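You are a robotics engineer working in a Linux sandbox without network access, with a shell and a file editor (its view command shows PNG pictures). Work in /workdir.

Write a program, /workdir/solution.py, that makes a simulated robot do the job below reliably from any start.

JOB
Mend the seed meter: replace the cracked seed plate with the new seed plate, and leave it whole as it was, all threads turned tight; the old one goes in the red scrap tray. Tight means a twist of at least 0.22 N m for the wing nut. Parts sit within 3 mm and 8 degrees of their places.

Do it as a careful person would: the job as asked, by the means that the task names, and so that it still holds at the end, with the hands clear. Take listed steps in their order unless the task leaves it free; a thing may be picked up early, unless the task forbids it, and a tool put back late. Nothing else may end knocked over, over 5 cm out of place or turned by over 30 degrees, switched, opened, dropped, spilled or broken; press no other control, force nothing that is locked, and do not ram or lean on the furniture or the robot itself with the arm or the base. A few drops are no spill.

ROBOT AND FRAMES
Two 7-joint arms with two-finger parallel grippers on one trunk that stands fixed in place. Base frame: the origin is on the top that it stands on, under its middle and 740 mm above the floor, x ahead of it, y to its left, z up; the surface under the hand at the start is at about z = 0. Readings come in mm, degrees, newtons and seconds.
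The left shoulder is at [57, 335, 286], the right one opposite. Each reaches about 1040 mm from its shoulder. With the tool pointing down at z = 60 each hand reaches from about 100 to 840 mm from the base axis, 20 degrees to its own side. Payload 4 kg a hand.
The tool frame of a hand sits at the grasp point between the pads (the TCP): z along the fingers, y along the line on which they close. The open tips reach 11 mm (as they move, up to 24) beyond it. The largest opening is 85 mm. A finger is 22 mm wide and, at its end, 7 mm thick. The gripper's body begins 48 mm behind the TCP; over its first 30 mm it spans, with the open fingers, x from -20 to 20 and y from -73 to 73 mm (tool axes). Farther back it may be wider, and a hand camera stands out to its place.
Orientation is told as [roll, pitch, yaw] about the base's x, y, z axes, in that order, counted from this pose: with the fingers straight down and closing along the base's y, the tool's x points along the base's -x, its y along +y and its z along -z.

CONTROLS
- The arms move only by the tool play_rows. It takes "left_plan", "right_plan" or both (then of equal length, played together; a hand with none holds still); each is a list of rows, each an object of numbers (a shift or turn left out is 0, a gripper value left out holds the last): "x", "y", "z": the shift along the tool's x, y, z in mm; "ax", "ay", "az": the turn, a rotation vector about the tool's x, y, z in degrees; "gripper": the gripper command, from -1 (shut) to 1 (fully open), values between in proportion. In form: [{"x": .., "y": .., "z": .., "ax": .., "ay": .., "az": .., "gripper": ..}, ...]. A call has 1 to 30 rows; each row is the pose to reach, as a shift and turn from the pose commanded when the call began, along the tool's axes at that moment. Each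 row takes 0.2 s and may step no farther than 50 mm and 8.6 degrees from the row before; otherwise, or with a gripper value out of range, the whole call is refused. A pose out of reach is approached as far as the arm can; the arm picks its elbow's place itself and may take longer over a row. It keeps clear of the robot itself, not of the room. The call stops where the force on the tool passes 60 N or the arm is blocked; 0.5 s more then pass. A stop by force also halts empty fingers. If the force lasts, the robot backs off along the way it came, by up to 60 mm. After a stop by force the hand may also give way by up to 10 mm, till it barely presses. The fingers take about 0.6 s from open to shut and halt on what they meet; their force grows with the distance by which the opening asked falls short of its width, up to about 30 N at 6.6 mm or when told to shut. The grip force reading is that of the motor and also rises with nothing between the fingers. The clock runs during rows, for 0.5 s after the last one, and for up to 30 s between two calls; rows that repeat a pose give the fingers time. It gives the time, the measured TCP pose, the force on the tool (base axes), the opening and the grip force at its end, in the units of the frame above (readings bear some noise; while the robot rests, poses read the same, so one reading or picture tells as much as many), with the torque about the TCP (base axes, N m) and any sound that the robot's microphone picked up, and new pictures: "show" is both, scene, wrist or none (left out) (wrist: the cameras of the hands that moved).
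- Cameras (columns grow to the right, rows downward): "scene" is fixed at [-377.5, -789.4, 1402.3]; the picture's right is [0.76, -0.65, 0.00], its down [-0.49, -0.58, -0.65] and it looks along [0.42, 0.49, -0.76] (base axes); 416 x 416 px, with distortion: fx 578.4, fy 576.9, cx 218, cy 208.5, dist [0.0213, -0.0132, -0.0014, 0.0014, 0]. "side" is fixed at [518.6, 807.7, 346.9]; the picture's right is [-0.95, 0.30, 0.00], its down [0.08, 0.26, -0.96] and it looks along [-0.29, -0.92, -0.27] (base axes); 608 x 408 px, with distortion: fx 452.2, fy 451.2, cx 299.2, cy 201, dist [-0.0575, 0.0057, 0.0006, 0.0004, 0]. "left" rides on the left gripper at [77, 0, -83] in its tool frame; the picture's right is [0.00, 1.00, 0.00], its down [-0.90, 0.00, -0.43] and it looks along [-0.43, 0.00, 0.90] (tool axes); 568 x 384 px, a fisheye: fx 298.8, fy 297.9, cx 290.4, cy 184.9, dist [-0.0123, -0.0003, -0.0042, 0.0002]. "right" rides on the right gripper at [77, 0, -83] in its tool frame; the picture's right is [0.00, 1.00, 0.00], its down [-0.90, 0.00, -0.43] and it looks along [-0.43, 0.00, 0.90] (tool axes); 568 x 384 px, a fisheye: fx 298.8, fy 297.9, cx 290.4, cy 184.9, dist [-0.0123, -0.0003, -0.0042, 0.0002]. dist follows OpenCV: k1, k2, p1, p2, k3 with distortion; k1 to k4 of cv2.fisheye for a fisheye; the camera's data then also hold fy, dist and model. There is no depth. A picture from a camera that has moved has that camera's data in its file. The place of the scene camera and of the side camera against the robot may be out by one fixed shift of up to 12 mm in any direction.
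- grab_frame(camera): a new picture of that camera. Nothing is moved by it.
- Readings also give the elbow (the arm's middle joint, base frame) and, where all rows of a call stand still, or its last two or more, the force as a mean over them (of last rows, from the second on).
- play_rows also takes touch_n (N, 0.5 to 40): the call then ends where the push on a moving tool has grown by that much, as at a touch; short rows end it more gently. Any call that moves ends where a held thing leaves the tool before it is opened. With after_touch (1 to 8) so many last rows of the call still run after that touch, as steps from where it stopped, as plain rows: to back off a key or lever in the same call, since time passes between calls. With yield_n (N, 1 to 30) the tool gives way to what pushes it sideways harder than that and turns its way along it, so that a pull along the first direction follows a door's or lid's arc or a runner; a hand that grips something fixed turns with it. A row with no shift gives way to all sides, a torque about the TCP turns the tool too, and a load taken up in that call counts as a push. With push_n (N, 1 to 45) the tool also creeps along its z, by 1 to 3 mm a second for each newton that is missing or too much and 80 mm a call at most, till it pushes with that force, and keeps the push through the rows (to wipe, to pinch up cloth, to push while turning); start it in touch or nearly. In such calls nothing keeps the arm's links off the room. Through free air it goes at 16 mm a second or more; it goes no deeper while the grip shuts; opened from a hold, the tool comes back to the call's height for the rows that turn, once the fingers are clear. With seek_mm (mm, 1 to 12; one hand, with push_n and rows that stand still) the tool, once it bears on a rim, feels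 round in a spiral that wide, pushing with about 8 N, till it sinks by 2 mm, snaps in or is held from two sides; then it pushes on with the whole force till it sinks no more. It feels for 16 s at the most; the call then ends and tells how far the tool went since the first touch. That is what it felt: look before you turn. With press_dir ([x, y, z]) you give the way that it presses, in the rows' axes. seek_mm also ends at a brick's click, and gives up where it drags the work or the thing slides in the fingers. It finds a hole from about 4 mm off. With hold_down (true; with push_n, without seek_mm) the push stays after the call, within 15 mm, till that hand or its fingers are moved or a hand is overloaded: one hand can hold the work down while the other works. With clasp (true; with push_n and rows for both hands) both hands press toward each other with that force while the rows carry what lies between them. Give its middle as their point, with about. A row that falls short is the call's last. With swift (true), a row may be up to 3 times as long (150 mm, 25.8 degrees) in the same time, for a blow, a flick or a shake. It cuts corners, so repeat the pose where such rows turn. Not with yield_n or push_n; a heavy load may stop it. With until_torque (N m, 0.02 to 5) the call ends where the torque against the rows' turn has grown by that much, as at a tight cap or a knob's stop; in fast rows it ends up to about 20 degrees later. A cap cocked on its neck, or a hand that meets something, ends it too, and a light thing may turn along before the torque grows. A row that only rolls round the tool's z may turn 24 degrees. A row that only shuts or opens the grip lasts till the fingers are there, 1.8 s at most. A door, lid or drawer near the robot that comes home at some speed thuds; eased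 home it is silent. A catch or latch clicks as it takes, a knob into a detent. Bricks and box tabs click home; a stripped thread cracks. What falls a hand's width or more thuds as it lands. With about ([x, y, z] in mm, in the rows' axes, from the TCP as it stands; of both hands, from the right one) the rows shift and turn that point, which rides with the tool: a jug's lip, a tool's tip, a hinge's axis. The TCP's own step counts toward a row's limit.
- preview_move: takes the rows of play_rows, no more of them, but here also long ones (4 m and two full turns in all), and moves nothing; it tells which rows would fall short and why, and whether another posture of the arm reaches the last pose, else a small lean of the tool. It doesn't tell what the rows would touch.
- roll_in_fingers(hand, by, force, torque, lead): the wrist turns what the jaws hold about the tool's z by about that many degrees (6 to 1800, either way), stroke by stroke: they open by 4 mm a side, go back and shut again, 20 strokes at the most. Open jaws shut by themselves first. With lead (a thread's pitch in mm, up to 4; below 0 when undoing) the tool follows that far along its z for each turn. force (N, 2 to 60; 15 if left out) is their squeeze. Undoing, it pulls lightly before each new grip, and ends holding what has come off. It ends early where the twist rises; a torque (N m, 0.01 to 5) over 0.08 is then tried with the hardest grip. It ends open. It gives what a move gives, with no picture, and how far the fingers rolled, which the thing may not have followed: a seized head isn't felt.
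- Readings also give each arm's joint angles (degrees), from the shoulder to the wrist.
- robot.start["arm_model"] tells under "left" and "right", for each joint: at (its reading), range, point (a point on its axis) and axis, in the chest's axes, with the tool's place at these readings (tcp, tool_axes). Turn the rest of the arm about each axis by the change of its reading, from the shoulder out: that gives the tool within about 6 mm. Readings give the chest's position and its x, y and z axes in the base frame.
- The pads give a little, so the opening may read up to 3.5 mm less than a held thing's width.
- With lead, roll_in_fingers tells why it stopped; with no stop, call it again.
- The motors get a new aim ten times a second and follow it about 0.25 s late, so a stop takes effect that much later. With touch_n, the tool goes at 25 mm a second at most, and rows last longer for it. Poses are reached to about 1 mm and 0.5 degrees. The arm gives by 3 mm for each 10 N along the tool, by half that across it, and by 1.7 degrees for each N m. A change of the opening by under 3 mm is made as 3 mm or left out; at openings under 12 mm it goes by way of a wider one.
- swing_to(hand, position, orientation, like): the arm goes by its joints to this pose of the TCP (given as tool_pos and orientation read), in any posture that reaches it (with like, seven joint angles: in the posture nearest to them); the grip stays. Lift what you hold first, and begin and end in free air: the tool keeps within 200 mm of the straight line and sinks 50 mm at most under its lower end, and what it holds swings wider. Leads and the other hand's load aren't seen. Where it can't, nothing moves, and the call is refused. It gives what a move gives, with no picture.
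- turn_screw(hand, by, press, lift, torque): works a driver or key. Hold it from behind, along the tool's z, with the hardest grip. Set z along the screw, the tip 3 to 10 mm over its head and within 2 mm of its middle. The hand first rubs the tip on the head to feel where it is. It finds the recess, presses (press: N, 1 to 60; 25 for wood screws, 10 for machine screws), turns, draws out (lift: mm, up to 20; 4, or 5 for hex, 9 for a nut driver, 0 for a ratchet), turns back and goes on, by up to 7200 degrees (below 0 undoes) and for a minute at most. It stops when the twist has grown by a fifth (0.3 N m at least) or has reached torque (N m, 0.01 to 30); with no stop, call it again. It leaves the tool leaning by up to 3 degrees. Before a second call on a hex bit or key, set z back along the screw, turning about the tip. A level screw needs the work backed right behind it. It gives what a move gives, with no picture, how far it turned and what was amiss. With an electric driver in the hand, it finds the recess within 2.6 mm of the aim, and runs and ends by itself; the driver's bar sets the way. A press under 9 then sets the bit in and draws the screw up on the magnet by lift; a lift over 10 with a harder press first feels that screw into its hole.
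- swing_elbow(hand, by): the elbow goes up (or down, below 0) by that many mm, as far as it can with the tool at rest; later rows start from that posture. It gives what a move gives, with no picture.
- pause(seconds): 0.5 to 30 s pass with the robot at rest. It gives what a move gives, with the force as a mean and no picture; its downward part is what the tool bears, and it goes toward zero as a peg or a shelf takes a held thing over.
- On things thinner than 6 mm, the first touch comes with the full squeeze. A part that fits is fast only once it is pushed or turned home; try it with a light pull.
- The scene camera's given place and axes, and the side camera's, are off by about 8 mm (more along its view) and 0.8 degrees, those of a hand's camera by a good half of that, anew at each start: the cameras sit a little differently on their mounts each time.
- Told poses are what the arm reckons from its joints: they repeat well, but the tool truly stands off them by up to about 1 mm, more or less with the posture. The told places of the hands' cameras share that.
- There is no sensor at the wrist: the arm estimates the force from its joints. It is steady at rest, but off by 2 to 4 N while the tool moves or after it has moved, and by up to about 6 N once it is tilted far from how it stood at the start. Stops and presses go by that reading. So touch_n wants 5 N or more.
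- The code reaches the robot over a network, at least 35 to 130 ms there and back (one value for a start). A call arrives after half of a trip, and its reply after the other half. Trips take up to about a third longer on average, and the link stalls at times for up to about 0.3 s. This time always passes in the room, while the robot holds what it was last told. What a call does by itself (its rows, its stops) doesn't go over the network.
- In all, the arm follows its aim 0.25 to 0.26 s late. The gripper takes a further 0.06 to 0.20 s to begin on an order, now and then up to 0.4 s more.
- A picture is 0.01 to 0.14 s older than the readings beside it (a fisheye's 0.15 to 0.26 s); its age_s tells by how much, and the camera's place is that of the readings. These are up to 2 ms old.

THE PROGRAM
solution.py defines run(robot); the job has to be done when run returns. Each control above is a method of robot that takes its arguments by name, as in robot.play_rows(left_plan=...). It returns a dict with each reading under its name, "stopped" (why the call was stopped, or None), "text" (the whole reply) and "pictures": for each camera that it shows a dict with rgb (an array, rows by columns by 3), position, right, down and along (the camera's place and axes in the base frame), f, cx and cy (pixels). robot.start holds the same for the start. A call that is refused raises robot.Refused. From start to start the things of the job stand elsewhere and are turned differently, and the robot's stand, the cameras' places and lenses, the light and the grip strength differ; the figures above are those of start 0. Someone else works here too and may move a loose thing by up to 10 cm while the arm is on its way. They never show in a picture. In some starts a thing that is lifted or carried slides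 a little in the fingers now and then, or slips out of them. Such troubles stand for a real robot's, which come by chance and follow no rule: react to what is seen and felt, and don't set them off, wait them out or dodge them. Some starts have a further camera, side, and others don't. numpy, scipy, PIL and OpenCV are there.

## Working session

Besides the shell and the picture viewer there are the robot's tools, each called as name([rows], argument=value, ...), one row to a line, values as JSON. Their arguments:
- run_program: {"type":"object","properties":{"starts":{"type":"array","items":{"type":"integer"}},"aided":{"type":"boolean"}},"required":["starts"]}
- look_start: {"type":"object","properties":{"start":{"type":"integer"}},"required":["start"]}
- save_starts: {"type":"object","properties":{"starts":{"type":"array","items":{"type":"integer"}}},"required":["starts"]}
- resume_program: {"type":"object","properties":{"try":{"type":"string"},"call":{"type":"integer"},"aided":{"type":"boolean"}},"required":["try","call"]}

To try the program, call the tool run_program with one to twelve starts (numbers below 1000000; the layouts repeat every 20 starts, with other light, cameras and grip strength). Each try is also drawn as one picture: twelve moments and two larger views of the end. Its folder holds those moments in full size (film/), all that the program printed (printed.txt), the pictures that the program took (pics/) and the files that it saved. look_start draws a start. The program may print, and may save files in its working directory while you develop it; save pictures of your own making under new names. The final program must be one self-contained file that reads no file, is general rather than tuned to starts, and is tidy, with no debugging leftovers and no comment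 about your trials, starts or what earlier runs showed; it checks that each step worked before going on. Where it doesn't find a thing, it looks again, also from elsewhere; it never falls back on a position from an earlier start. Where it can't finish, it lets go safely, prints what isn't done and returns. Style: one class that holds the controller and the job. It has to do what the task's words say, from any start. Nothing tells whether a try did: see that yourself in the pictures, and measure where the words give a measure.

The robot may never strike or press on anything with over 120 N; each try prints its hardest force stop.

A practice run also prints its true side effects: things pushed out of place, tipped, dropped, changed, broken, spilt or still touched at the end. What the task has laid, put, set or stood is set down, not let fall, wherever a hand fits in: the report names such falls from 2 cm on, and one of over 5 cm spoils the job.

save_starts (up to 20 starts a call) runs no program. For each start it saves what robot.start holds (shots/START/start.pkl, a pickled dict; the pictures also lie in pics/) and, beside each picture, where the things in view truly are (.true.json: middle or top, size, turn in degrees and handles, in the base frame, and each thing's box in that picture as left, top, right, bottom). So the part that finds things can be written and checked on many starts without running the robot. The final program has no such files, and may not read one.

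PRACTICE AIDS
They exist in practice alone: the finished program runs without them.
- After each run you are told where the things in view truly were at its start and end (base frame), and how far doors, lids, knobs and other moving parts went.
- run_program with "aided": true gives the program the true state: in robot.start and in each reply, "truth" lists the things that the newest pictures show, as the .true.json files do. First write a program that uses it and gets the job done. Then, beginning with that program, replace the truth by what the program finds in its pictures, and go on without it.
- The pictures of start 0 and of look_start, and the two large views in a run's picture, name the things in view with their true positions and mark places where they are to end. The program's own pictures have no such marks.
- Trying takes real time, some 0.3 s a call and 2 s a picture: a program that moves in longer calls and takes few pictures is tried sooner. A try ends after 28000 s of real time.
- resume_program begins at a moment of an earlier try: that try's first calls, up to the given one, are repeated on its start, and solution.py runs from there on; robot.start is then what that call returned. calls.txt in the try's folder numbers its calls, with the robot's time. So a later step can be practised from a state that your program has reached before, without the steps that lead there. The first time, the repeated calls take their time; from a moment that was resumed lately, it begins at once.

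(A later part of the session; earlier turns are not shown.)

```bash
cd /workdir; sed -n 450,907p src/d_job.py
```

```text
        self.grip(NUT_ROOM)
        sprung = wrapped(heading - heading_of(self.tool()))
        return (torque - self.reading('wrist_torque')[2] + sprung / WRIST_GIVE) / 2

    def check_nut_is_down(self, depth):
        """A nut that got tight early, and is seen to stand high, is taken off to be put on afresh."""
        self.move(at_height(self.tool(), CRUISE), pace=20, settle=2)
        if not self.track([self.look()], 'nut') or depth > 3:
            self.find('nut')
        if depth > 3 and self.places['nut'][2, 3] > self.seat('nut')[2, 3] + 3:
            self.take_off('nut')
            raise RuntimeError('the wing nut bound before it was down')

    # ------------------------------------------------------------ choosing a grip and a goal

    def plan(self, name, goals):
        """The hand and the grip, if any, that give the easiest reach and the most room, here and at the goal."""
        self.map_room(name)
        item, place, options = THINGS[name], self.places[name], []
        for (pick, width, cost), room in itertools.product(grips_on(item, place), (FINGER_ROOM, TIGHT_ROOM)):
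            lift = max(0.0, self.overlaps(pick, width, room)[0] + 0.5)
            if lift > 7.5:
                continue
            pick = shift(z=lift) @ pick
            hold = inverse(pick) @ place
            cost += (lift ** 2 + lean_of(pick) / 2 + self.crowding(pick, width, room) + 2 * (FINGER_ROOM - room)
                     + abs(wrapped(heading_of(pick) - heading_of(self.tool()))) / 30)
            least = tilt_cost(item, tilt_of(tool_pose((0, 0, 0), 0, righting_pitch(hold)) @ hold))
            options += [SimpleNamespace(hand=hand, pick=pick, width=width, room=room, hold=hold, least=least,
                                        cost=cost + self.strain(hand, pick) + self.hand_cost(hand))
                        for hand in self.arms]
        best, lowest = None, np.inf
        for option in sorted(options, key=lambda option: option.cost + option.least)[:60]:
            if option.cost + option.least < lowest:
                cost = option.cost + self.best_goal(name, goals, option, lowest - option.cost).cost
                if cost < lowest:
                    best, lowest = option, cost
        if best and tilt_of(place) > 60:
            best.pick = shift(z=-2) @ best.pick     # the tips have to brush the bench to catch a low edge
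        return best

    def best_goal(self, name, goals, grip, limit=np.inf):
        """The easiest goal for a part in this grip; failing those, a spot on the bench."""
        offers, detour = (goals(name, grip.hold), 200) if goals else ([], 0)
        if detour < limit:
            offers += [(tool, cost + detour, put)
                       for tool, cost, put in self.parking_goals(name, grip.hold, grip.width)]
        best = SimpleNamespace(cost=limit, tool=None, put=None)
        for tool, cost, put in sorted(offers, key=lambda offer: offer[1]):
            if cost >= best.cost:
                break
            cost += self.carry_cost(grip.hand, grip.pick, tool)
            if cost < best.cost:
                lifted = [at_height(pose, max(pose[2, 3], CARRY + 24)) for pose in (grip.pick, tool)]
                cost += self.crowding(tool, grip.width) + max(
                    self.crowding(pose, grip.width) for pose in way_between(*lifted, 3)) / 4
            if cost < best.cost:
                best = SimpleNamespace(cost=cost, tool=tool, put=put)
        return best

    def reachable_goal(self, goals):
        """The best goal for the held part; a steep one only if the arm says that it can follow."""
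        self.map_room(self.held)
        grip = SimpleNamespace(hand=self.hand, pick=self.tool(), hold=self.hold, width=round(self.width))
        for _ in range(12):
            goal = self.best_goal(self.held, goals, grip)
            if goal.tool is None:
                break
            if lean_of(goal.tool) <= STEEP or self.is_in_reach(
                    [self.raised(straightened(goal.tool)), self.raised(goal.tool), goal.tool]):
                return goal
            self.failed_poses += [goal.tool] * 3
        raise RuntimeError(f'no place is seen for the {self.held}')

    def hand_cost(self, hand):
        return 25 * (hand != self.hand) + 10 * self.setbacks.count(hand)

    def carry_cost(self, hand, start, end):
        turned = abs(wrapped(heading_of(end) - heading_of(start)))
        if turned > 130 or abs(self.posture(hand, end)[1][6] - self.posture(hand, start)[1][6]) > 130:
            return np.inf
        on_the_way = self.strain(hand, at_height(straightened(end), CRUISE)) if lean_of(end) > STEEP else 0
        return self.strain(hand, end) + on_the_way + turned / 8

    def map_room(self, name=None):
        """Maps what is in the hand's way, other than this part, and where the part could be parked."""
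        things = [(THINGS[other].shape, pose) for other, pose in self.places.items() if other != name]
        self.relief = relief_map(things + self.fixtures, self.clutter)
        self.spots = self.free_spots(name) if name else []

    def overlaps(self, tool, width, room=FINGER_ROOM):
        """How deep the hand would be in each layer of the relief."""
        points = carried(tool, hand_points(width, room))
        return (map_values(self.relief, points) - points[:, 2:]).max(axis=0)

    def crowding(self, tool, width, room=FINGER_ROOM):
        """A cost for how near the hand comes to other things, and for having failed at this pose before."""
        touching, close, near = self.overlaps(tool, width, room).clip(0, 6)
        failures = sum(is_near(at_height(tool, 0), at_height(failed, 0), 12, 12) for failed in self.failed_poses)
        return 100 * touching + 2.5 * close + 1.5 * near + 40 * failures

    # ------------------------------------------------------------ seeing

    def look(self):
        picture = self.call('grab_frame', camera=self.hand)['pictures'][self.hand]
        self.view = mounted(make_view(picture, self.tool(), self.opening()), self.mounts.get(self.hand, np.eye(4)))
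        return self.view

    def look_round(self, place, height=210):
        """Three views from above the place, with the camera on different sides."""
        self.travel(self.lookout(place, height), 85, upright_elbow=True)
        views = []
        for roll in (-115, 230, -115):
            self.twist(roll, settle=2)
            views.append(self.look())
        return views

    def wide_views(self):
        arm = self.arms[self.hand]
        for azimuth in (45, 5, 80, -30):
            self.travel(shift(*arm.shoulder[:2]) @ turn(z=arm.sense * azimuth)
                        @ tool_pose((360, 0, 450), -45 * arm.sense, 20), 85)
            yield self.look()

    def known(self, name):
        """The other things whose places are trusted."""
        return {other: self.load() if other == self.held else pose for other, pose in self.places.items()
                if other != name and (other not in self.lost or other == self.held)}

    def others(self, name):
        return [(THINGS[other].shape, pose) for other, pose in self.known(name).items()]

    def chart(self, views):
        """Maps the bare bench and what stands on it besides the job. Far from that, what is unseen counts as covered."""
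        covered = np.all([np.linalg.norm(BENCH_GRID - pose[:3, 3], axis=2) > 220 for pose in self.places.values()], 0)
        for view in views:
            bare, in_sight = bench_map(view, view.masks['bench'])
            self.bare |= bare > 0.5
            covered |= in_sight & ~hidden_cells(view, self.others(None), 14)
        self.clutter = room_map(covered & ~self.bare)

    def note(self, name, match):
        merit, pose = match
        seated = pose is not None and name in PARTS and self.is_seated(name, pose)
        if merit < (ROUGH_MATCH if name == 'meter' else FAIR_MATCH if seated else GOOD_MATCH):
            return False
        self.places[name] = pose
        self.lost.discard(name)
        return True

    def track(self, views, name):
        """Looks for the thing close to where it should be."""
        item, guess, others = THINGS[name], self.places[name], self.others(name)
        match = best_of(fine_pose(views, item, guess @ twin, (3, 3, 1.5, 1.5, 1.5, 5), others)
                        for twin in item.twins)
        if match[0] < 0.8:
            merit, pose = best_of(poses_about(views, item, carried(guess, item.middle), yaws_of(item, guess),
                                              False, others))
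            match = best_of([match, (merit - 0.05, pose)])
        return self.note(name, match)

    def sightings(self, views, name, loose):
        """Points about which the views show the thing's colour: on the bench or, if loose, on anything."""
        item = THINGS[name]
        coats = [(carried(pose, shape.points), colour) for other, pose in self.known(name).items()
                 for shape, colour in THINGS[other].coats]
        if not loose:
            return patches(views, item, coats, item.middle[2:], np.where(self.clutter > 5, 100, -1), 3)
        self.map_room()
        tops = grown(self.relief[::2, ::2, 0] * (self.clutter > 5), int(item.patch[1] / BENCH_CELL))
        near = np.linalg.norm((BENCH_GRID - views[0].tool[:3, 3])[..., :2], axis=2) < 230
        return patches(views, item, coats, range(8, 100, 8), np.where(near & (self.clutter > 5), tops + 28, -1))

    def locate(self, views, name):
        """Looks for the thing in all of the pictures. One picture will only do for a thing that stands on the bench."""
        item, others, loose = THINGS[name], self.others(name), len(views) > 1

        def best_about(middle, rests):
            return best_of((merit * plausibility(views, item, pose, others + self.fixtures, self.clutter), pose)
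                           for merit, pose in poses_about(views, item, middle, rests, loose, others))

        match, middles = (0.0, None), self.sightings(views, name, loose)
        for middle in middles + ([carried(self.seat(name), item.middle)] if loose else []):
            if match[0] < 0.8:
                match = best_of([match, best_about(middle, yaws_of(item, shift()) + (item.tipped if loose else []))])
        if loose and 0 < match[0] < 0.8:
            rests = [turn(*angles) @ at_origin(match[1]) for angles in itertools.product(range(-20, 21, 10), repeat=3)]
            match = best_of([match, best_about(carried(match[1], item.middle), rests)])
        return self.note(name, match)

    def discover(self, name, views=()):
        """Finds a thing that stands on the bench, in these views or from high above. Gives the view that showed it."""
        for view in itertools.chain(views, self.wide_views()):
            if self.locate([view], name):
                return view
        raise RuntimeError(f'the {name} is nowhere to be seen')

    def find(self, name):
        """Finds a part however it lies: from above its last place, and then from wherever its colour shows."""
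        self.lost.add(name)
        sighted = (shift(*middle) for view in self.wide_views() for middle in self.sightings([view], name, False)[:2])
        for place in itertools.chain([self.places[name]], sighted):
            if self.search(name, place):
                if math.dist(self.places[name][:2, 3], self.tool()[:2, 3]) < 110 or self.search(name, self.places[name]):
                    return
        raise RuntimeError(f'the {name} is nowhere to be seen')

    def search(self, name, place):
        """Looks round the place for the part, and for the parked ones that it may have knocked."""
        views = self.look_round(place)
        near = [other for other in self.known(name) if other in PARTS and not self.is_seated(other)
                and math.dist(self.places[other][:2, 3], self.tool()[:2, 3]) < 170]
        knocked = [other for other in near if not self.track(views, other)]
        self.lost.update([name, *knocked])
        found = self.locate(views, name)
        for other in knocked:
            self.locate(views, other)
        return found

    def track_meter(self, view):
        merit, pose = fine_pose([view], THINGS['meter'], self.places['meter'], (1.5, 1.5, 0.5, 0.02, 0.02, 0.3),
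                                self.others('meter'))
        if merit > FAIR_MATCH:
            self.places['meter'] = pose

    def gauge_camera(self):
        """Measures the camera's seat on the hand, and the meter's place, from three sides. Gives these views."""
        meter, first = self.places['meter'], not self.mounts
        views = self.look_round(meter, CRUISE)
        seen = np.array([(self.sightings([view], 'meter', False) or [meter[:3, 3]])[0][:2] for view in views])
        middle = seen.mean(axis=0) if first else meter[:2, 3]
        aside = np.mean([(middle - point) @ view.eye[:2, :3] for view, point in zip(views, seen)], axis=0)

        def scene(numbers):
            pose = shift(*numbers[6:8]) @ start @ turn(z=numbers[8])
            parts = [(THINGS[name].shape, pose @ THINGS[name].seat) for name in ('old plate', 'brush', 'cone')]
            parts = parts if first else self.others('meter')
            return [(mounted(view, motion(numbers[:6])), THINGS['meter'].shape, pose, parts) for view in views]

        fits = []
        for yaw, depth in itertools.product(range(0, 360, 90 if first else 360), (-10, 0, 10)):
            start = shift(*middle) @ turn(z=yaw_of(meter) + yaw)
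            numbers, share = fit_edges(scene, (4, 4, 6, 0.5, 0.5, 0.5, 10, 10, 3), (12, 9, 7, 5, 3, 2, 1.5, 1.5),
                                       np.r_[aside + [0, 0, depth], np.zeros(6)])
            view, _, pose, _ = scene(numbers)[-1]
            brush = fine_pose([view], THINGS['brush'], pose @ THINGS['brush'].seat, RESTING)[0] if first else 0
            fits.append((share + brush / 2, share, motion(numbers[:6]), pose))
        _, share, mount, pose = best_of(fits)
        if share < GOOD_MATCH:
            raise RuntimeError('the pictures of the meter do not agree')
        self.mounts[self.hand], self.places['meter'] = mount, pose
        self.view = mounted(self.view, mount)
        return [mounted(view, mount) for view in views]

    def look_at_load(self):
        """Measures how the held part sits in the fingers now, unless it has turned too far to tell."""
        view, item, others = self.look(), THINGS[self.held], self.others(self.held)
        guess, tips = self.load(), view.tool @ shift(z=tip_length(self.width) - 6)

        def fit(start):
            """A fit counts for less if it leaves less of the outline to be seen."""
            share, pose = edge_pose([view], item, start, (3, 0.5, 3, 1, 5, 2), others, view.tool)
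            shown, expected = (seen_edges(view, item.shape, place, others)[1].sum() + 1 for place in (pose, guess))
            return share * min(1, shown / expected), pose

        merit, pose = edge_pose([view], item, guess, (0.3, 0.3, 0.3, 0.3, 0.5, 0.5), others, view.tool, (2, 1.5, 1.5))
        if merit < 0.8 or not is_near(guess, pose, 0.4, 1):
            slid = [tips @ shift(z=z) @ turn(y=angle) @ inverse(tips) @ guess
                    for z in range(-4, 13, 4) for angle in range(-30, 31, 6)]
            offsets = offset_grid(8, 1, view.tool[:3, 0], view.tool[:3, 2] / 3)
            merit, pose = fit(best_of(map(fit, [pose, *rough_poses([view], item, slid, offsets, others, 12)]))[1])
        self.hold_is_known = merit > 0.52
        if self.hold_is_known:
            self.hold = inverse(view.tool) @ pose

    def load(self):
        return self.tool() @ self.hold

    def load_points(self):
        return carried(self.load(), THINGS[self.held].shape.points)

    # ------------------------------------------------------------ the arms

    def arm_sizes(self, hand):
        model = self.state['arm_model'][hand]
        points = np.array(model['point']) + self.state['chest position']
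        tcp = np.array(model['tcp']) + self.state['chest position']
        upper, fore, wrist = np.linalg.norm(np.diff([points[1], points[3], points[5], tcp], axis=0), axis=1)
        return SimpleNamespace(shoulder=np.r_[points[0, :2], points[1, 2]], upper=upper, fore=fore, wrist=wrist,
                               sense=float(np.sign(model['axis'][0][2])))

    def posture(self, hand, pose):
        """The wrist's distance from the shoulder, and roughly the joint angles with the elbow up."""
        arm = self.arms[hand]
        x, y, z = pose[:3, 3] - arm.wrist * pose[:3, 2] - arm.shoulder
        distance, azimuth = math.hypot(x, y, z), math.atan2(y, x)
        span = min(max(distance, 200), arm.upper + arm.fore - 1)
        bend = math.acos((span ** 2 - arm.upper ** 2 - arm.fore ** 2) / (2 * arm.upper * arm.fore))
        lean = math.acos(z / distance) - math.acos((arm.upper ** 2 + span ** 2 - arm.fore ** 2) / (2 * arm.upper * span))
        outward = pose[0, 2] * math.cos(azimuth) + pose[1, 2] * math.sin(azimuth)
        flex = math.acos(min(1.0, outward * math.sin(lean + bend) + pose[2, 2] * math.cos(lean + bend)))
        roll = math.radians(wrapped(heading_of(pose) - math.degrees(azimuth) - 180))
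        return distance, [math.degrees(angle) for angle in (arm.sense * azimuth, lean, 0, bend, 0, flex, arm.sense * roll)]

    def strain(self, hand, pose):
        """A cost for working at this pose and up to cruising height; infinite where the arm cannot."""
        near, joints = self.posture(hand, pose)
        far = self.posture(hand, at_height(pose, max(pose[2, 3], CRUISE)))[0]
        if min(near, far) < 255 or max(near, far) > 724 or joints[5] > 110 or abs(joints[6]) > 160:
            return np.inf
        return max(0, 285 - near) + max(0, far - 690) / 1.5 + max(0, abs(joints[6]) - 125) / 3

    def free_yaw(self, hand, place):
        """The tool's yaw over this place at which the wrist is in the middle of its range."""
        x, y, _ = place[:3, 3] - self.arms[hand].shoulder
        return math.degrees(math.atan2(y, x)) + 180

    def over(self, place, nearest, farthest, height, yaw):
        """A tool pose at this height, as near above the place as the arm's reach allows."""
        shoulder = self.arms[self.hand].shoulder[:2]
        reach = place[:2, 3] - shoulder
        return tool_pose((*(shoulder + unit(reach) * np.clip(np.linalg.norm(reach), nearest, farthest)), height), yaw)

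    def lookout(self, place, height):
        """A pose above the place, or as much nearer the meter as the hand needs to turn round freely."""
        self.map_room()
        for share in np.linspace(0, 1, 11):
            spot = shift(*((1 - share) * place[:2, 3] + share * self.places['meter'][:2, 3]))
            pose = self.over(spot, 240, 640, height, self.free_yaw(self.hand, spot))
            if all(self.overlaps(pose @ turn(z=roll), 63)[2] < -15 for roll in range(-120, 121, 30)):
                break
        return pose

    def aloft(self, pose):
        """A pose high up, at an easy reach toward this one and clear of the trunk."""
        pose = self.over(pose, 350, 350, HIGH, heading_of(pose))
        return shift(x=max(0, 140 - pose[0, 3]) * (abs(pose[1, 3]) < 170)) @ pose

    def parked(self):
        arm = self.arms[self.hand]
        return shift(*arm.shoulder[:2]) @ turn(z=-85 * arm.sense) @ tool_pose((300, 0, HIGH), 180 - 90 * arm.sense)

    def use(self, hand):
        if hand != self.hand:
            self.rise()
            self.move(self.aloft(self.tool()))
            self.swing(self.parked())
            self.hand = hand
        if hand not in self.mounts:
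            self.gauge_camera()

    def rise(self):
        if self.tool()[2, 3] < CRUISE - 5:
            self.move(at_height(self.tool(), CRUISE))
        if lean_of(self.tool()) > STEEP:
            self.move(straightened(self.tool()))

    def travel(self, goal, opening, upright_elbow=False):
        """Takes the empty hand to the goal, clear of everything, and lets it come to rest."""
        above = at_height(goal, max(goal[2, 3], CRUISE))
        if upright_elbow or not is_near(at_height(self.tool(), 0), at_height(goal, 0), 12, 12):
            self.rise()
            joints, wanted = self.reading('joint angles'), self.posture(self.hand, above)[1]
            twisted = abs(joints[2]) > (10 if upright_elbow else 40) or abs(joints[6] - wanted[6]) > 70
            if self.tool()[2, 3] > HIGH - 20:
                self.swing(goal if goal[2, 3] > HIGH else self.aloft(goal))
            elif goal[2, 3] > HIGH or not self.is_straight_way(self.tool(), above) or twisted and (
                    abs(joints[2]) > 60 or math.dist(self.tool()[:2, 3], goal[:2, 3]) > 120):
                self.move(self.aloft(self.tool()))
                self.swing(goal if goal[2, 3] > HIGH else self.aloft(goal))
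            elif twisted:
                with contextlib.suppress(RuntimeError):     # the straight way is open in any case
                    self.swing(above)
            if goal[2, 3] < above[2, 3] and not is_near(self.tool(), above, 4, 4):
                self.move(above, opening=opening)
        self.move(goal, opening=opening, settle=2)

    def is_straight_way(self, start, end):
        self.map_room()
        return all(np.isfinite(self.strain(self.hand, pose)) and self.overlaps(pose, 63)[1] < 0
                   for pose in way_between(start, end, 7))

    # ------------------------------------------------------------ the controls

    def call(self, control, **arguments):
        if self.state['time_s'] > self.deadline:
            raise TimeoutError('the time is up')
        try:
            reply = getattr(self.robot, control)(**arguments)
        except self.robot.Refused as refusal:
            raise RuntimeError(f'{control} was refused: {refusal}') from None
        self.state.update(reply)
        if self.held and (self.opening() < self.width - 8 or 'left the tool' in (reply.get('stopped') or '')):
            name, self.held = self.held, None
            self.places[name] = self.load()
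            self.fallen.add(name)
            raise RuntimeError(f'the {name} slipped out of the fingers')
        return reply

    def reading(self, name):
        return np.array(self.state[f'{self.hand}_{name}'], float)

    def opening(self):
        return float(self.reading('gripper_width'))

    def tool(self):
        pose = shift(*self.reading('tool_pos'))
        pose[:3, :3] = Rotation.from_euler('xyz', self.reading('orientation'), degrees=True).as_matrix()
        return pose @ turn(y=180)

    def rows(self, steps, opening=None):
        """The hand's plan for steps that are each a shift and a rotation vector."""
        rows = [dict(zip(('x', 'y', 'z', 'ax', 'ay', 'az'), map(float, step))) for step in steps]
        if opening is not None:
            rows[0]['gripper'] = float(np.clip(opening / 42.5 - 1, -1, 1))
        return {f'{self.hand}_plan': rows}

    def play(self, steps, opening=None, **options):
        """Plays the steps, and tells whether they were stopped."""
        return bool(self.call('play_rows', **self.rows(steps, opening), **options)['stopped'])

    def is_in_reach(self, poses):
        steps = [between(self.tool(), pose) for pose in poses]
        return 'every row is in reach' in self.call('preview_move', **self.rows(steps))['text']

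    def grip(self, opening):
        self.play([np.zeros(6)] * 2, opening)

    def twist(self, angle, rise=0.0, opening=None, pull=0.0, settle=0, **options):
        """Sets the fingers, takes up the pull, then rolls the tool clockwise about its axis while it rises."""
        count = math.ceil(abs(angle) / 22.6)
        shares = np.minimum(np.arange(0 if pull else 1, count + settle + 1) / count, 1)
        steps = [[0, 0, -pull - rise * share, 0, 0, angle * share] for share in shares]
        return self.play([np.zeros(6)] * (opening is not None) + steps, opening, **options)

    def move(self, goal, pace=45.0, settle=0, opening=None, **options):
        """Goes straight to the goal by rows of pace mm. A touch, if asked for, ends it early."""
        for _ in range(4):
            step = between(self.tool(), goal)
            count = max(1, math.ceil(np.linalg.norm(step[:3]) / pace), math.ceil(np.linalg.norm(step[3:]) / 8))
            shares = np.minimum(np.arange(1, count + settle + 1) / count, 1)[:30]
            stopped = self.play(shares[:, None] * step, opening, **options)
            if (stopped and 'touch_n' in options) or (shares[-1] == 1 and is_near(self.tool(), goal, 6, 4)):
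                return
            if stopped:
                break
        self.failed_poses.append(goal)
        raise RuntimeError(f'the {self.hand} hand did not get where it was sent')

    def swing(self, goal):
        """Goes by the joints to the goal, with the elbow up."""
        angles = Rotation.from_matrix((goal @ turn(y=180))[:3, :3]).as_euler('xyz', degrees=True)
        self.call('swing_to', hand=self.hand, position=goal[:3, 3].tolist(), orientation=angles.tolist(),
                  like=self.posture(self.hand, goal)[1])


def run(robot):
    SeedMeterJob(robot).run()
```

```bash
cd /workdir; cat src/a_geometry.py src/b_things.py
```

```text
"""Mends the seed meter: takes it apart, swaps the seed plate and builds it up again.

Lengths are in mm, angles in degrees, and poses are 4 x 4 matrices in the base frame.
"""
import contextlib
import functools
import itertools
import math
from types import SimpleNamespace

import cv2
import numpy as np
from scipy.spatial import ConvexHull
from scipy.spatial.transform import Rotation


# ---------------------------------------------------------------- poses

def shift(x=0.0, y=0.0, z=0.0):
    pose = np.eye(4)
    pose[:3, 3] = x, y, z
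    return pose


def turn(x=0.0, y=0.0, z=0.0):
    """The pose that turns by a rotation vector."""
    pose = np.eye(4)
    pose[:3, :3] = cv2.Rodrigues(np.radians([x, y, z]))[0]
    return pose


def motion(step):
    """The pose for a shift and a rotation vector."""
    return shift(*step[:3]) @ turn(*step[3:])


def inverse(pose):
    return np.linalg.inv(pose)


def between(start, end):
    """The shift and rotation vector from one pose to another, in the axes of the first."""
    step = inverse(start) @ end
    return np.r_[step[:3, 3], Rotation.from_matrix(step[:3, :3]).as_rotvec(degrees=True)]


def nudged(pose, step, axes=np.eye(4)):
    """The pose shifted, and turned about its own origin, along the given axes."""
    frame = axes.copy()
    frame[:3, 3] = pose[:3, 3]
    return frame @ motion(step) @ inverse(frame) @ pose


def is_near(first, second, distance, angle):
    step = between(first, second)
    return np.linalg.norm(step[:3]) < distance and np.linalg.norm(step[3:]) < angle


def way_between(start, end, count):
    """Poses along the straight way from one pose to another, without these two."""
    step = between(start, end)
    return [start @ motion(step * share) for share in np.linspace(0, 1, count + 2)[1:-1]]


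def at_height(pose, z):
    return shift(z=z - pose[2, 3]) @ pose


def at_origin(pose):
    return shift(*-pose[:3, 3]) @ pose


def carried(pose, points):
    return points @ pose[:3, :3].T + pose[:3, 3]


def unit(vectors):
    return vectors / (np.linalg.norm(vectors, axis=-1, keepdims=True) + 1e-12)


def wrapped(angle, period=360.0):
    return (angle + period / 2) % period - period / 2


def yaw_of(pose):
    return math.degrees(math.atan2(pose[1, 0] - pose[0, 1], pose[0, 0] + pose[1, 1]))


def heading_of(tool):
    """The yaw of a tool, told by the line on which its fingers close."""
    return math.degrees(math.atan2(-tool[0, 1], tool[1, 1]))


def tilt_of(pose):
    return math.degrees(math.acos(np.clip(pose[2, 2], -1, 1)))


def tool_pose(position, yaw=0.0, pitch=0.0):
    """A tool pose with the fingers down, leaning by pitch so that the camera goes up."""
    return shift(*position) @ turn(z=yaw) @ turn(y=180 + pitch)


def straightened(tool):
    return tool_pose(tool[:3, 3], heading_of(tool))


def lean_of(tool):
    return 180 - tilt_of(tool)


# ---------------------------------------------------------------- shapes

def circle(radius, corners=32, centre=(0.0, 0.0)):
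    angles = np.arange(corners) * 2 * np.pi / corners
    return radius * np.c_[np.cos(angles), np.sin(angles)] + centre


def rectangle(x0, x1, y0, y1):
    return np.array([[x0, y0], [x1, y0], [x1, y1], [x0, y1]], float)


def loft(*layers, kind='solid', pose=np.eye(4), spacing=2.0):
    """A piece of a shape, from (outline, z) layers.

    A 'solid' is convex, has edges and hides what is behind it. A 'shell' or a 'hole' only has
    edges, and a 'filler' only hides. An edge is a row of point, tangent, the normals of the two
    faces that meet there, and two flags for shell and hole.
    """
    rings = np.array([carried(pose, np.c_[outline, np.full(len(outline), z)]) for outline, z in layers])
    onward = np.roll(rings, -1, axis=1)
    sides = unit(np.cross((onward - rings)[:-1], np.diff(rings, axis=0))) * (-1 if kind == 'hole' else 1)
    cap = np.broadcast_to(pose[:3, 2], rings[:1].shape)
    faces = np.concatenate([-cap, sides, cap])
    lines = np.concatenate([
        np.concatenate([rings, onward, faces[:-1], faces[1:]], axis=2),
        np.concatenate([rings[:-1], rings[1:], np.roll(sides, 1, axis=1), sides], axis=2),
    ][:1 if kind == 'hole' else 2]).reshape(-1, 12)
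    spans = lines[:, 3:6] - lines[:, :3]
    counts = np.maximum(1, np.round(np.linalg.norm(spans, axis=1) / spacing)).astype(int)
    line = np.repeat(np.arange(len(lines)), counts)
    share = np.concatenate([(np.arange(count) + 0.5) / count for count in counts])
    edges = np.c_[lines[line, :3] + share[:, None] * spans[line], unit(spans)[line], lines[line, 6:],
                  np.tile([kind == 'shell', kind == 'hole'], (len(line), 1))]
    hulls = []
    if kind in ('solid', 'filler'):
        hulls = [np.unique(ConvexHull(rings.reshape(-1, 3)).equations.round(4), axis=0)]
    return SimpleNamespace(edges=edges[:0 if kind == 'filler' else None], hulls=hulls, points=edges[:, :3])


def prism(outline, z0, z1, **options):
    return loft((outline, z0), (outline, z1), **options)


def joined(*pieces):
    return SimpleNamespace(edges=np.vstack([piece.edges for piece in pieces]),
                           hulls=[hull for piece in pieces for hull in piece.hulls],
                           points=np.vstack([piece.points for piece in pieces]))


def first_hit(shape, pose, origin, targets, shrink=0.0):
    """Where the rays from origin enter the shape, as shares of the way to their targets."""
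    back = inverse(pose)
    origin, targets = carried(back, origin), carried(back, targets)
    nearest = np.full(len(targets), np.inf)
    for hull in shape.hulls:
        start = hull[:, :3] @ origin + hull[:, 3] + shrink
        fall = (origin - targets) @ hull[:, :3].T + 1e-9
        share = start / fall
        enter = np.where(fall > 0, share, -np.inf).max(axis=1)
        leave = np.where(fall < 0, share, np.inf).min(axis=1)
        nearest = np.minimum(nearest, np.where((enter < leave) & (leave > 0), enter, np.inf))
    return nearest


def gap_to(shape, pose, points):
    """How far at least the nearest of the points is from the shape."""
    points = carried(inverse(pose), points)
    return min((points @ hull[:, :3].T + hull[:, 3]).max(axis=1).min() for hull in shape.hulls)


# ---------------------------------------------------------------- the things of the job

TRAY_FLOOR = 4.0
THREAD_PITCH = 1.25
THREAD_LENGTH = 8.0
FINGER_ROOM = 22.0      # how much wider than a part the fingers open to pass it
TIGHT_ROOM = 9.0        # the same where there is little space

METER_BASE = prism(rectangle(-100, 100, -94.8, 94.8), 0, 7.5, spacing=5)
METER_PAN = prism(circle(69.9, 96), 27.8, 41.8, kind='shell', spacing=5)
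METER_BLOCK = prism(rectangle(64.4, 89.2, -27.7, 27.7), 7.5, 43.9, spacing=4)


def meter_shape():
    """The bare meter about its axis, with x toward the pins of the brush."""
    posts = [(45, (0, 0), 7.5, 28), (69.9, (0, 0), 27.8, 36), (4, (0, 0), 54, 92),
             *[(2.9, (77, y), 44, 56) for y in (-16, 16)],
             *[(7, corner, 7.5, 12) for corner in rectangle(-86, 86, -81, 81)]]
    return joined(
        METER_BASE, METER_PAN, METER_BLOCK,
        prism(circle(62.4, 96), 36, 41.8, kind='hole', spacing=5),
        prism(circle(10.4, 6), 36, 54, kind='filler', spacing=20),
        prism(circle(10, 8, (0, 30)), -92, -68, kind='filler', pose=turn(z=90) @ turn(x=90), spacing=20),
        *[prism(circle(radius, 24 if radius > 50 else 8, centre), low, high, kind='filler', spacing=20)
          for radius, centre, low, high in posts])


def tray_shape():
    corner = np.array([[1, 0.91], [0.973, 0.973], [0.91, 1]])
    outline = np.vstack([corner @ turn(z=yaw)[:2, :2].T for yaw in range(0, 360, 90)])
    return joined(
        loft((86.4 * outline, 0), (88.5 * outline, 25), kind='shell', spacing=6),
        prism(86 * outline, 0, TRAY_FLOOR, kind='filler', spacing=50),
        *[prism(rectangle(83, 86, -84, 84), 0, 24, kind='filler', pose=turn(z=yaw), spacing=50)
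          for yaw in range(0, 360, 90)])


def plate_shape():
    """A seed plate: a disc with twelve notches and a boss with a six-sided bore."""
    arc, rim = np.radians(np.linspace(-70, -290, 8)), np.radians(np.linspace(4.6, 25.4, 7)[1:-1])
    tooth = np.vstack([np.c_[58 + 5.1 * np.cos(arc), 5.1 * np.sin(arc)], 60 * np.c_[np.cos(rim), np.sin(rim)]])
    outline = np.vstack([tooth @ turn(z=yaw)[:2, :2].T for yaw in range(0, 360, 30)])
    return joined(
        prism(outline, 0, 5, kind='shell', spacing=5),
        prism(circle(60), 0, 5, kind='filler', spacing=20),
        prism(circle(18.8), 5, 22, spacing=3),
        prism(circle(11.2, 6), 0, 22, kind='hole', spacing=1.5))


def brush_shape():
    """The cut-off brush about the middle between its two holes, with its tongue toward -x."""
    return joined(
        prism(rectangle(-10.85, 10.85, -25.8, 25.8), 0.4, 15.9),
        prism(rectangle(-35.5, -10.5, -19.6, 19.6), 6.9, 15.3),
        prism(rectangle(-34, -23, -18, 18), -1, 6.9, kind='filler', spacing=6),
        *[prism(circle(3.5, 16, (0, y)), 0.4, 15.9, kind='hole') for y in (-16, 16)])


def cone_shape():
    return joined(
        loft((circle(25.85, 48), 0), (circle(25.85, 48), 12), (circle(4.4, 48), 20), spacing=3),
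        prism(circle(4.4, 24), 0, 20, kind='hole'))


def nut_shape():
    """The wing nut, with its wings along x."""
    wing = np.array([[7, 1.7], [19.7, 6.4], [21.9, 17.8], [20.6, 20.8], [12.4, 21.8], [7, 11]])
    return joined(
        loft((circle(9.35), 0), (circle(8.1), 13)),
        prism(circle(4.1, 24), 0, 13, kind='hole'),
        *[prism(wing, -1.9, 1.9, pose=turn(z=yaw) @ turn(x=90), spacing=1.5) for yaw in (0, 180)])


def tip_length(opening):
    """How far the finger tips reach beyond the TCP."""
    return float(np.interp(opening, [17, 36, 52, 70, 85], [24.5, 23.6, 21, 16.5, 11]))


def hand_shape(opening):
    """The fingers, their links and the palm, in the tool frame."""
    tip, inner = tip_length(opening), opening / 2
    layers = [(rectangle(-19, 19, 8, 48 + opening / 4), -75),
              (rectangle(-14, 14, inner + 5, inner + 27), tip - 50),
              (rectangle(-11.3, 11.3, inner, inner + 13), tip - 37),
              (rectangle(-11.3, 11.3, inner, inner + 7.5), tip + 0.3)]
    return joined(prism(rectangle(-38, 38, -45, 45), -140, -72, kind='filler', spacing=20),
                  *[loft(*layers[i:i + 2], kind='filler', pose=turn(z=yaw), spacing=6)
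                    for i in range(3) for yaw in (0, 180)])


@functools.lru_cache
def hand_points(width, room=FINGER_ROOM):
    """Points of hand, camera and wrist, with the fingers both close to a part this wide and clear of it."""
    shut = hand_shape(width).points
    palm = np.mgrid[-40:40:10j, -47:47:12j, -140:-70:3j].reshape(3, -1).T
    camera = np.mgrid[48:110:8j, -50:50:13j, -127:-66:5j].reshape(3, -1).T
    return np.vstack([shut + np.sign(shut) * [0, 3, 0], hand_shape(width + room).points, palm, camera,
                      prism(circle(55, 16), -360, -140, kind='filler', spacing=20).points])


def turned_round(rests, step, period=360):
    return [turn(z=yaw) @ rest for rest in rests for yaw in range(0, period, step)]


def thing(shape, colour, patch, middle, symmetry, **details):
    """Describes a thing.

    patch: inner and outer radius of what it shows of its colour from above, about its middle.
    symmetry: the turn about its z after which it is the same, 0 if it is round.
    twins: its turns that leave its outline nearly the same. marks: (point, whether it has the thing's colour).
    coats: its pieces with their colours. tipped: the ways it may lie other than upright.
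    seat: its pose on the meter. entries: the heights at which its holes meet stud, shaft or pins.
    grips: the tool's yaws on it while it stands. floor: the lowest that the finger tips may go on it.
    width: the opening in those grips. pinches: other pairs of points to take it by.
    steady: the greatest tilt from which it surely falls upright.
    """
    return SimpleNamespace(**{**dict(shape=shape, colour=colour, patch=patch, middle=np.array(middle, float),
                                     symmetry=symmetry, twins=[shift()], marks=[], coats=[(shape, colour)], tipped=[],
                                     pinches=[], steady=55),
                              **details})


ARM_COLUMN = prism(circle(46, 12), 0, 700, kind='filler', spacing=200)
TRUNK = joined(prism(circle(52, 12), 0, 105, kind='filler', spacing=200),
               prism(rectangle(-130, -10, -35, 35), 0, 700, kind='filler', spacing=200))
PLATE = dict(
    shape=plate_shape(), patch=(22, 56), middle=(0, 0, 5), symmetry=60, twins=[shift(), turn(z=30)],
    seat=shift(z=36), entries=(92, 54), grips=range(0, 360, 60), floor=7.3, width=33.6,
    tipped=turned_round([turn(x=tilt) @ turn(z=yaw) for tilt in (12, 24) for yaw in range(0, 30, 5)], 30))
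THINGS = {
    'meter': thing(meter_shape(), 'yellow', (61, 71), (0, 0, 40), 360,
                   coats=[(METER_BASE, 'dark'), (METER_BLOCK, 'yellow'), (METER_PAN, 'yellow')]),
    'tray': thing(tray_shape(), 'red', (62, 95), (0, 0, 12), 90),
    'old plate': thing(colour='pale', **PLATE),
    'new plate': thing(colour='green', **PLATE),
    'brush': thing(
        brush_shape(), 'dark', (0, 22), (-10, 0, 10), 360,
        twins=[shift(), shift(z=16.3) @ turn(x=180)],
        marks=[((-28.5, y, z), z > 0) for y in (-12, 0, 12) for z in (-1, 15.3)],
        seat=shift(77, 0, 44), entries=(56,), grips=(0, 180), floor=2.5, width=52,
        tipped=turned_round([turn(x=180), turn(x=90), turn(x=-90), turn(y=90), turn(y=-90)], 12),
        pinches=[((0, -25.8, 8), (0, 25.8, 8)), ((-35.5, 0, 11), (10.85, 0, 11)), ((0, 0, 0.4), (0, 0, 15.9))]),
    'cone': thing(
        cone_shape(), 'pale', (6, 23), (0, 0, 9), 0,
        seat=shift(z=58), entries=(92,), grips=range(0, 360, 30), floor=2, width=52, steady=62,
        tipped=[turn(x=180), *turned_round([turn(x=22), turn(x=158)], 30), *turned_round([turn(x=90)], 15)],
        pinches=[((x, y, 6), (-x, -y, 6)) for x, y in circle(25.85, 24)[:12]]),
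    'nut': thing(
        nut_shape(), 'yellow', (0, 11), (0, 0, 10), 180,
        seat=shift(z=78), entries=(92,), grips=(22.5, 157.5, 202.5, 337.5), floor=3.5, width=17, steady=33,
        tipped=turned_round([turn(x=90) @ turn(z=19), turn(x=90) @ turn(z=-19), turn(x=127), turn(x=180)], 12),
        pinches=[((-21.9, 0, 17.8), (21.9, 0, 17.8)), ((0, -8.5, 6), (0, 8.5, 6)), ((0, 0, 0), (0, 0, 17)),
                 *[((x, -2, 14), (x, 2, 14)) for x in (-21, 21)]]),
}
STACK = ('new plate', 'brush', 'cone', 'nut')       # the order in which the meter is built up
PARTS = ('old plate', *STACK)


def upright_grip(item, yaw, pitch):
    """The tool's pose on a part that stands, in the part's frame."""
    tips = item.floor + 11 * abs(math.sin(math.radians(pitch)))
    return tool_pose((0, 0, tips), yaw, pitch) @ shift(z=-tip_length(item.width))


def grips_on(item, place):
    """The ways to hold a part where it lies: tool pose, width, and a cost for being unusual."""
    if tilt_of(place) < 40:
        for yaw, pitch in itertools.product(item.grips, range(-24, 25, 8)):
            yield place @ upright_grip(item, yaw, pitch), item.width, 0
    for pinch in item.pinches:
        ends = carried(place, np.array(pinch, float))
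        x, y, rise = ends[1] - ends[0]
        width = round(math.dist(*pinch))
        if abs(rise) < 0.45 * width:
            for flip, pitch, aside in itertools.product((0, 180), range(-40, 41, 8), (-5, 0, 5)):
                tips = tool_pose(ends.mean(axis=0) - [0, 0, abs(rise) / 2], flip + math.degrees(math.atan2(-x, y)), pitch)
                yield tips @ shift(x=aside, z=6 - tip_length(width)), width, 20 + 4 * abs(aside)


def is_squarely_held(item, hold):
    """Whether the fingers hold the part about its axis, and from above."""
    tips = carried(inverse(hold), np.array([0, 0, tip_length(item.width)]))
    return lean_of(hold) < 32 and np.hypot(*tips[:2]) < 10


def tilt_cost(item, tilt):
    """A cost for leaving a part at this tilt; it grows with each further move that it will take to right it."""
    return float(np.interp(tilt, [0, item.steady - 10, item.steady, item.steady + 5, 86, 105, 180],
                           [0, 25, 50, 130, 140, 260, 300]))


def righting_pitch(hold):
    """The tool's pitch, within what it can do near the bench, at which a part held like this is most upright."""
    x, y, z = hold[:3, 2]
    return float(np.clip(math.degrees(math.atan2(x, -z)), -40, 80)) if abs(y) < 0.7 else 0.0
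```

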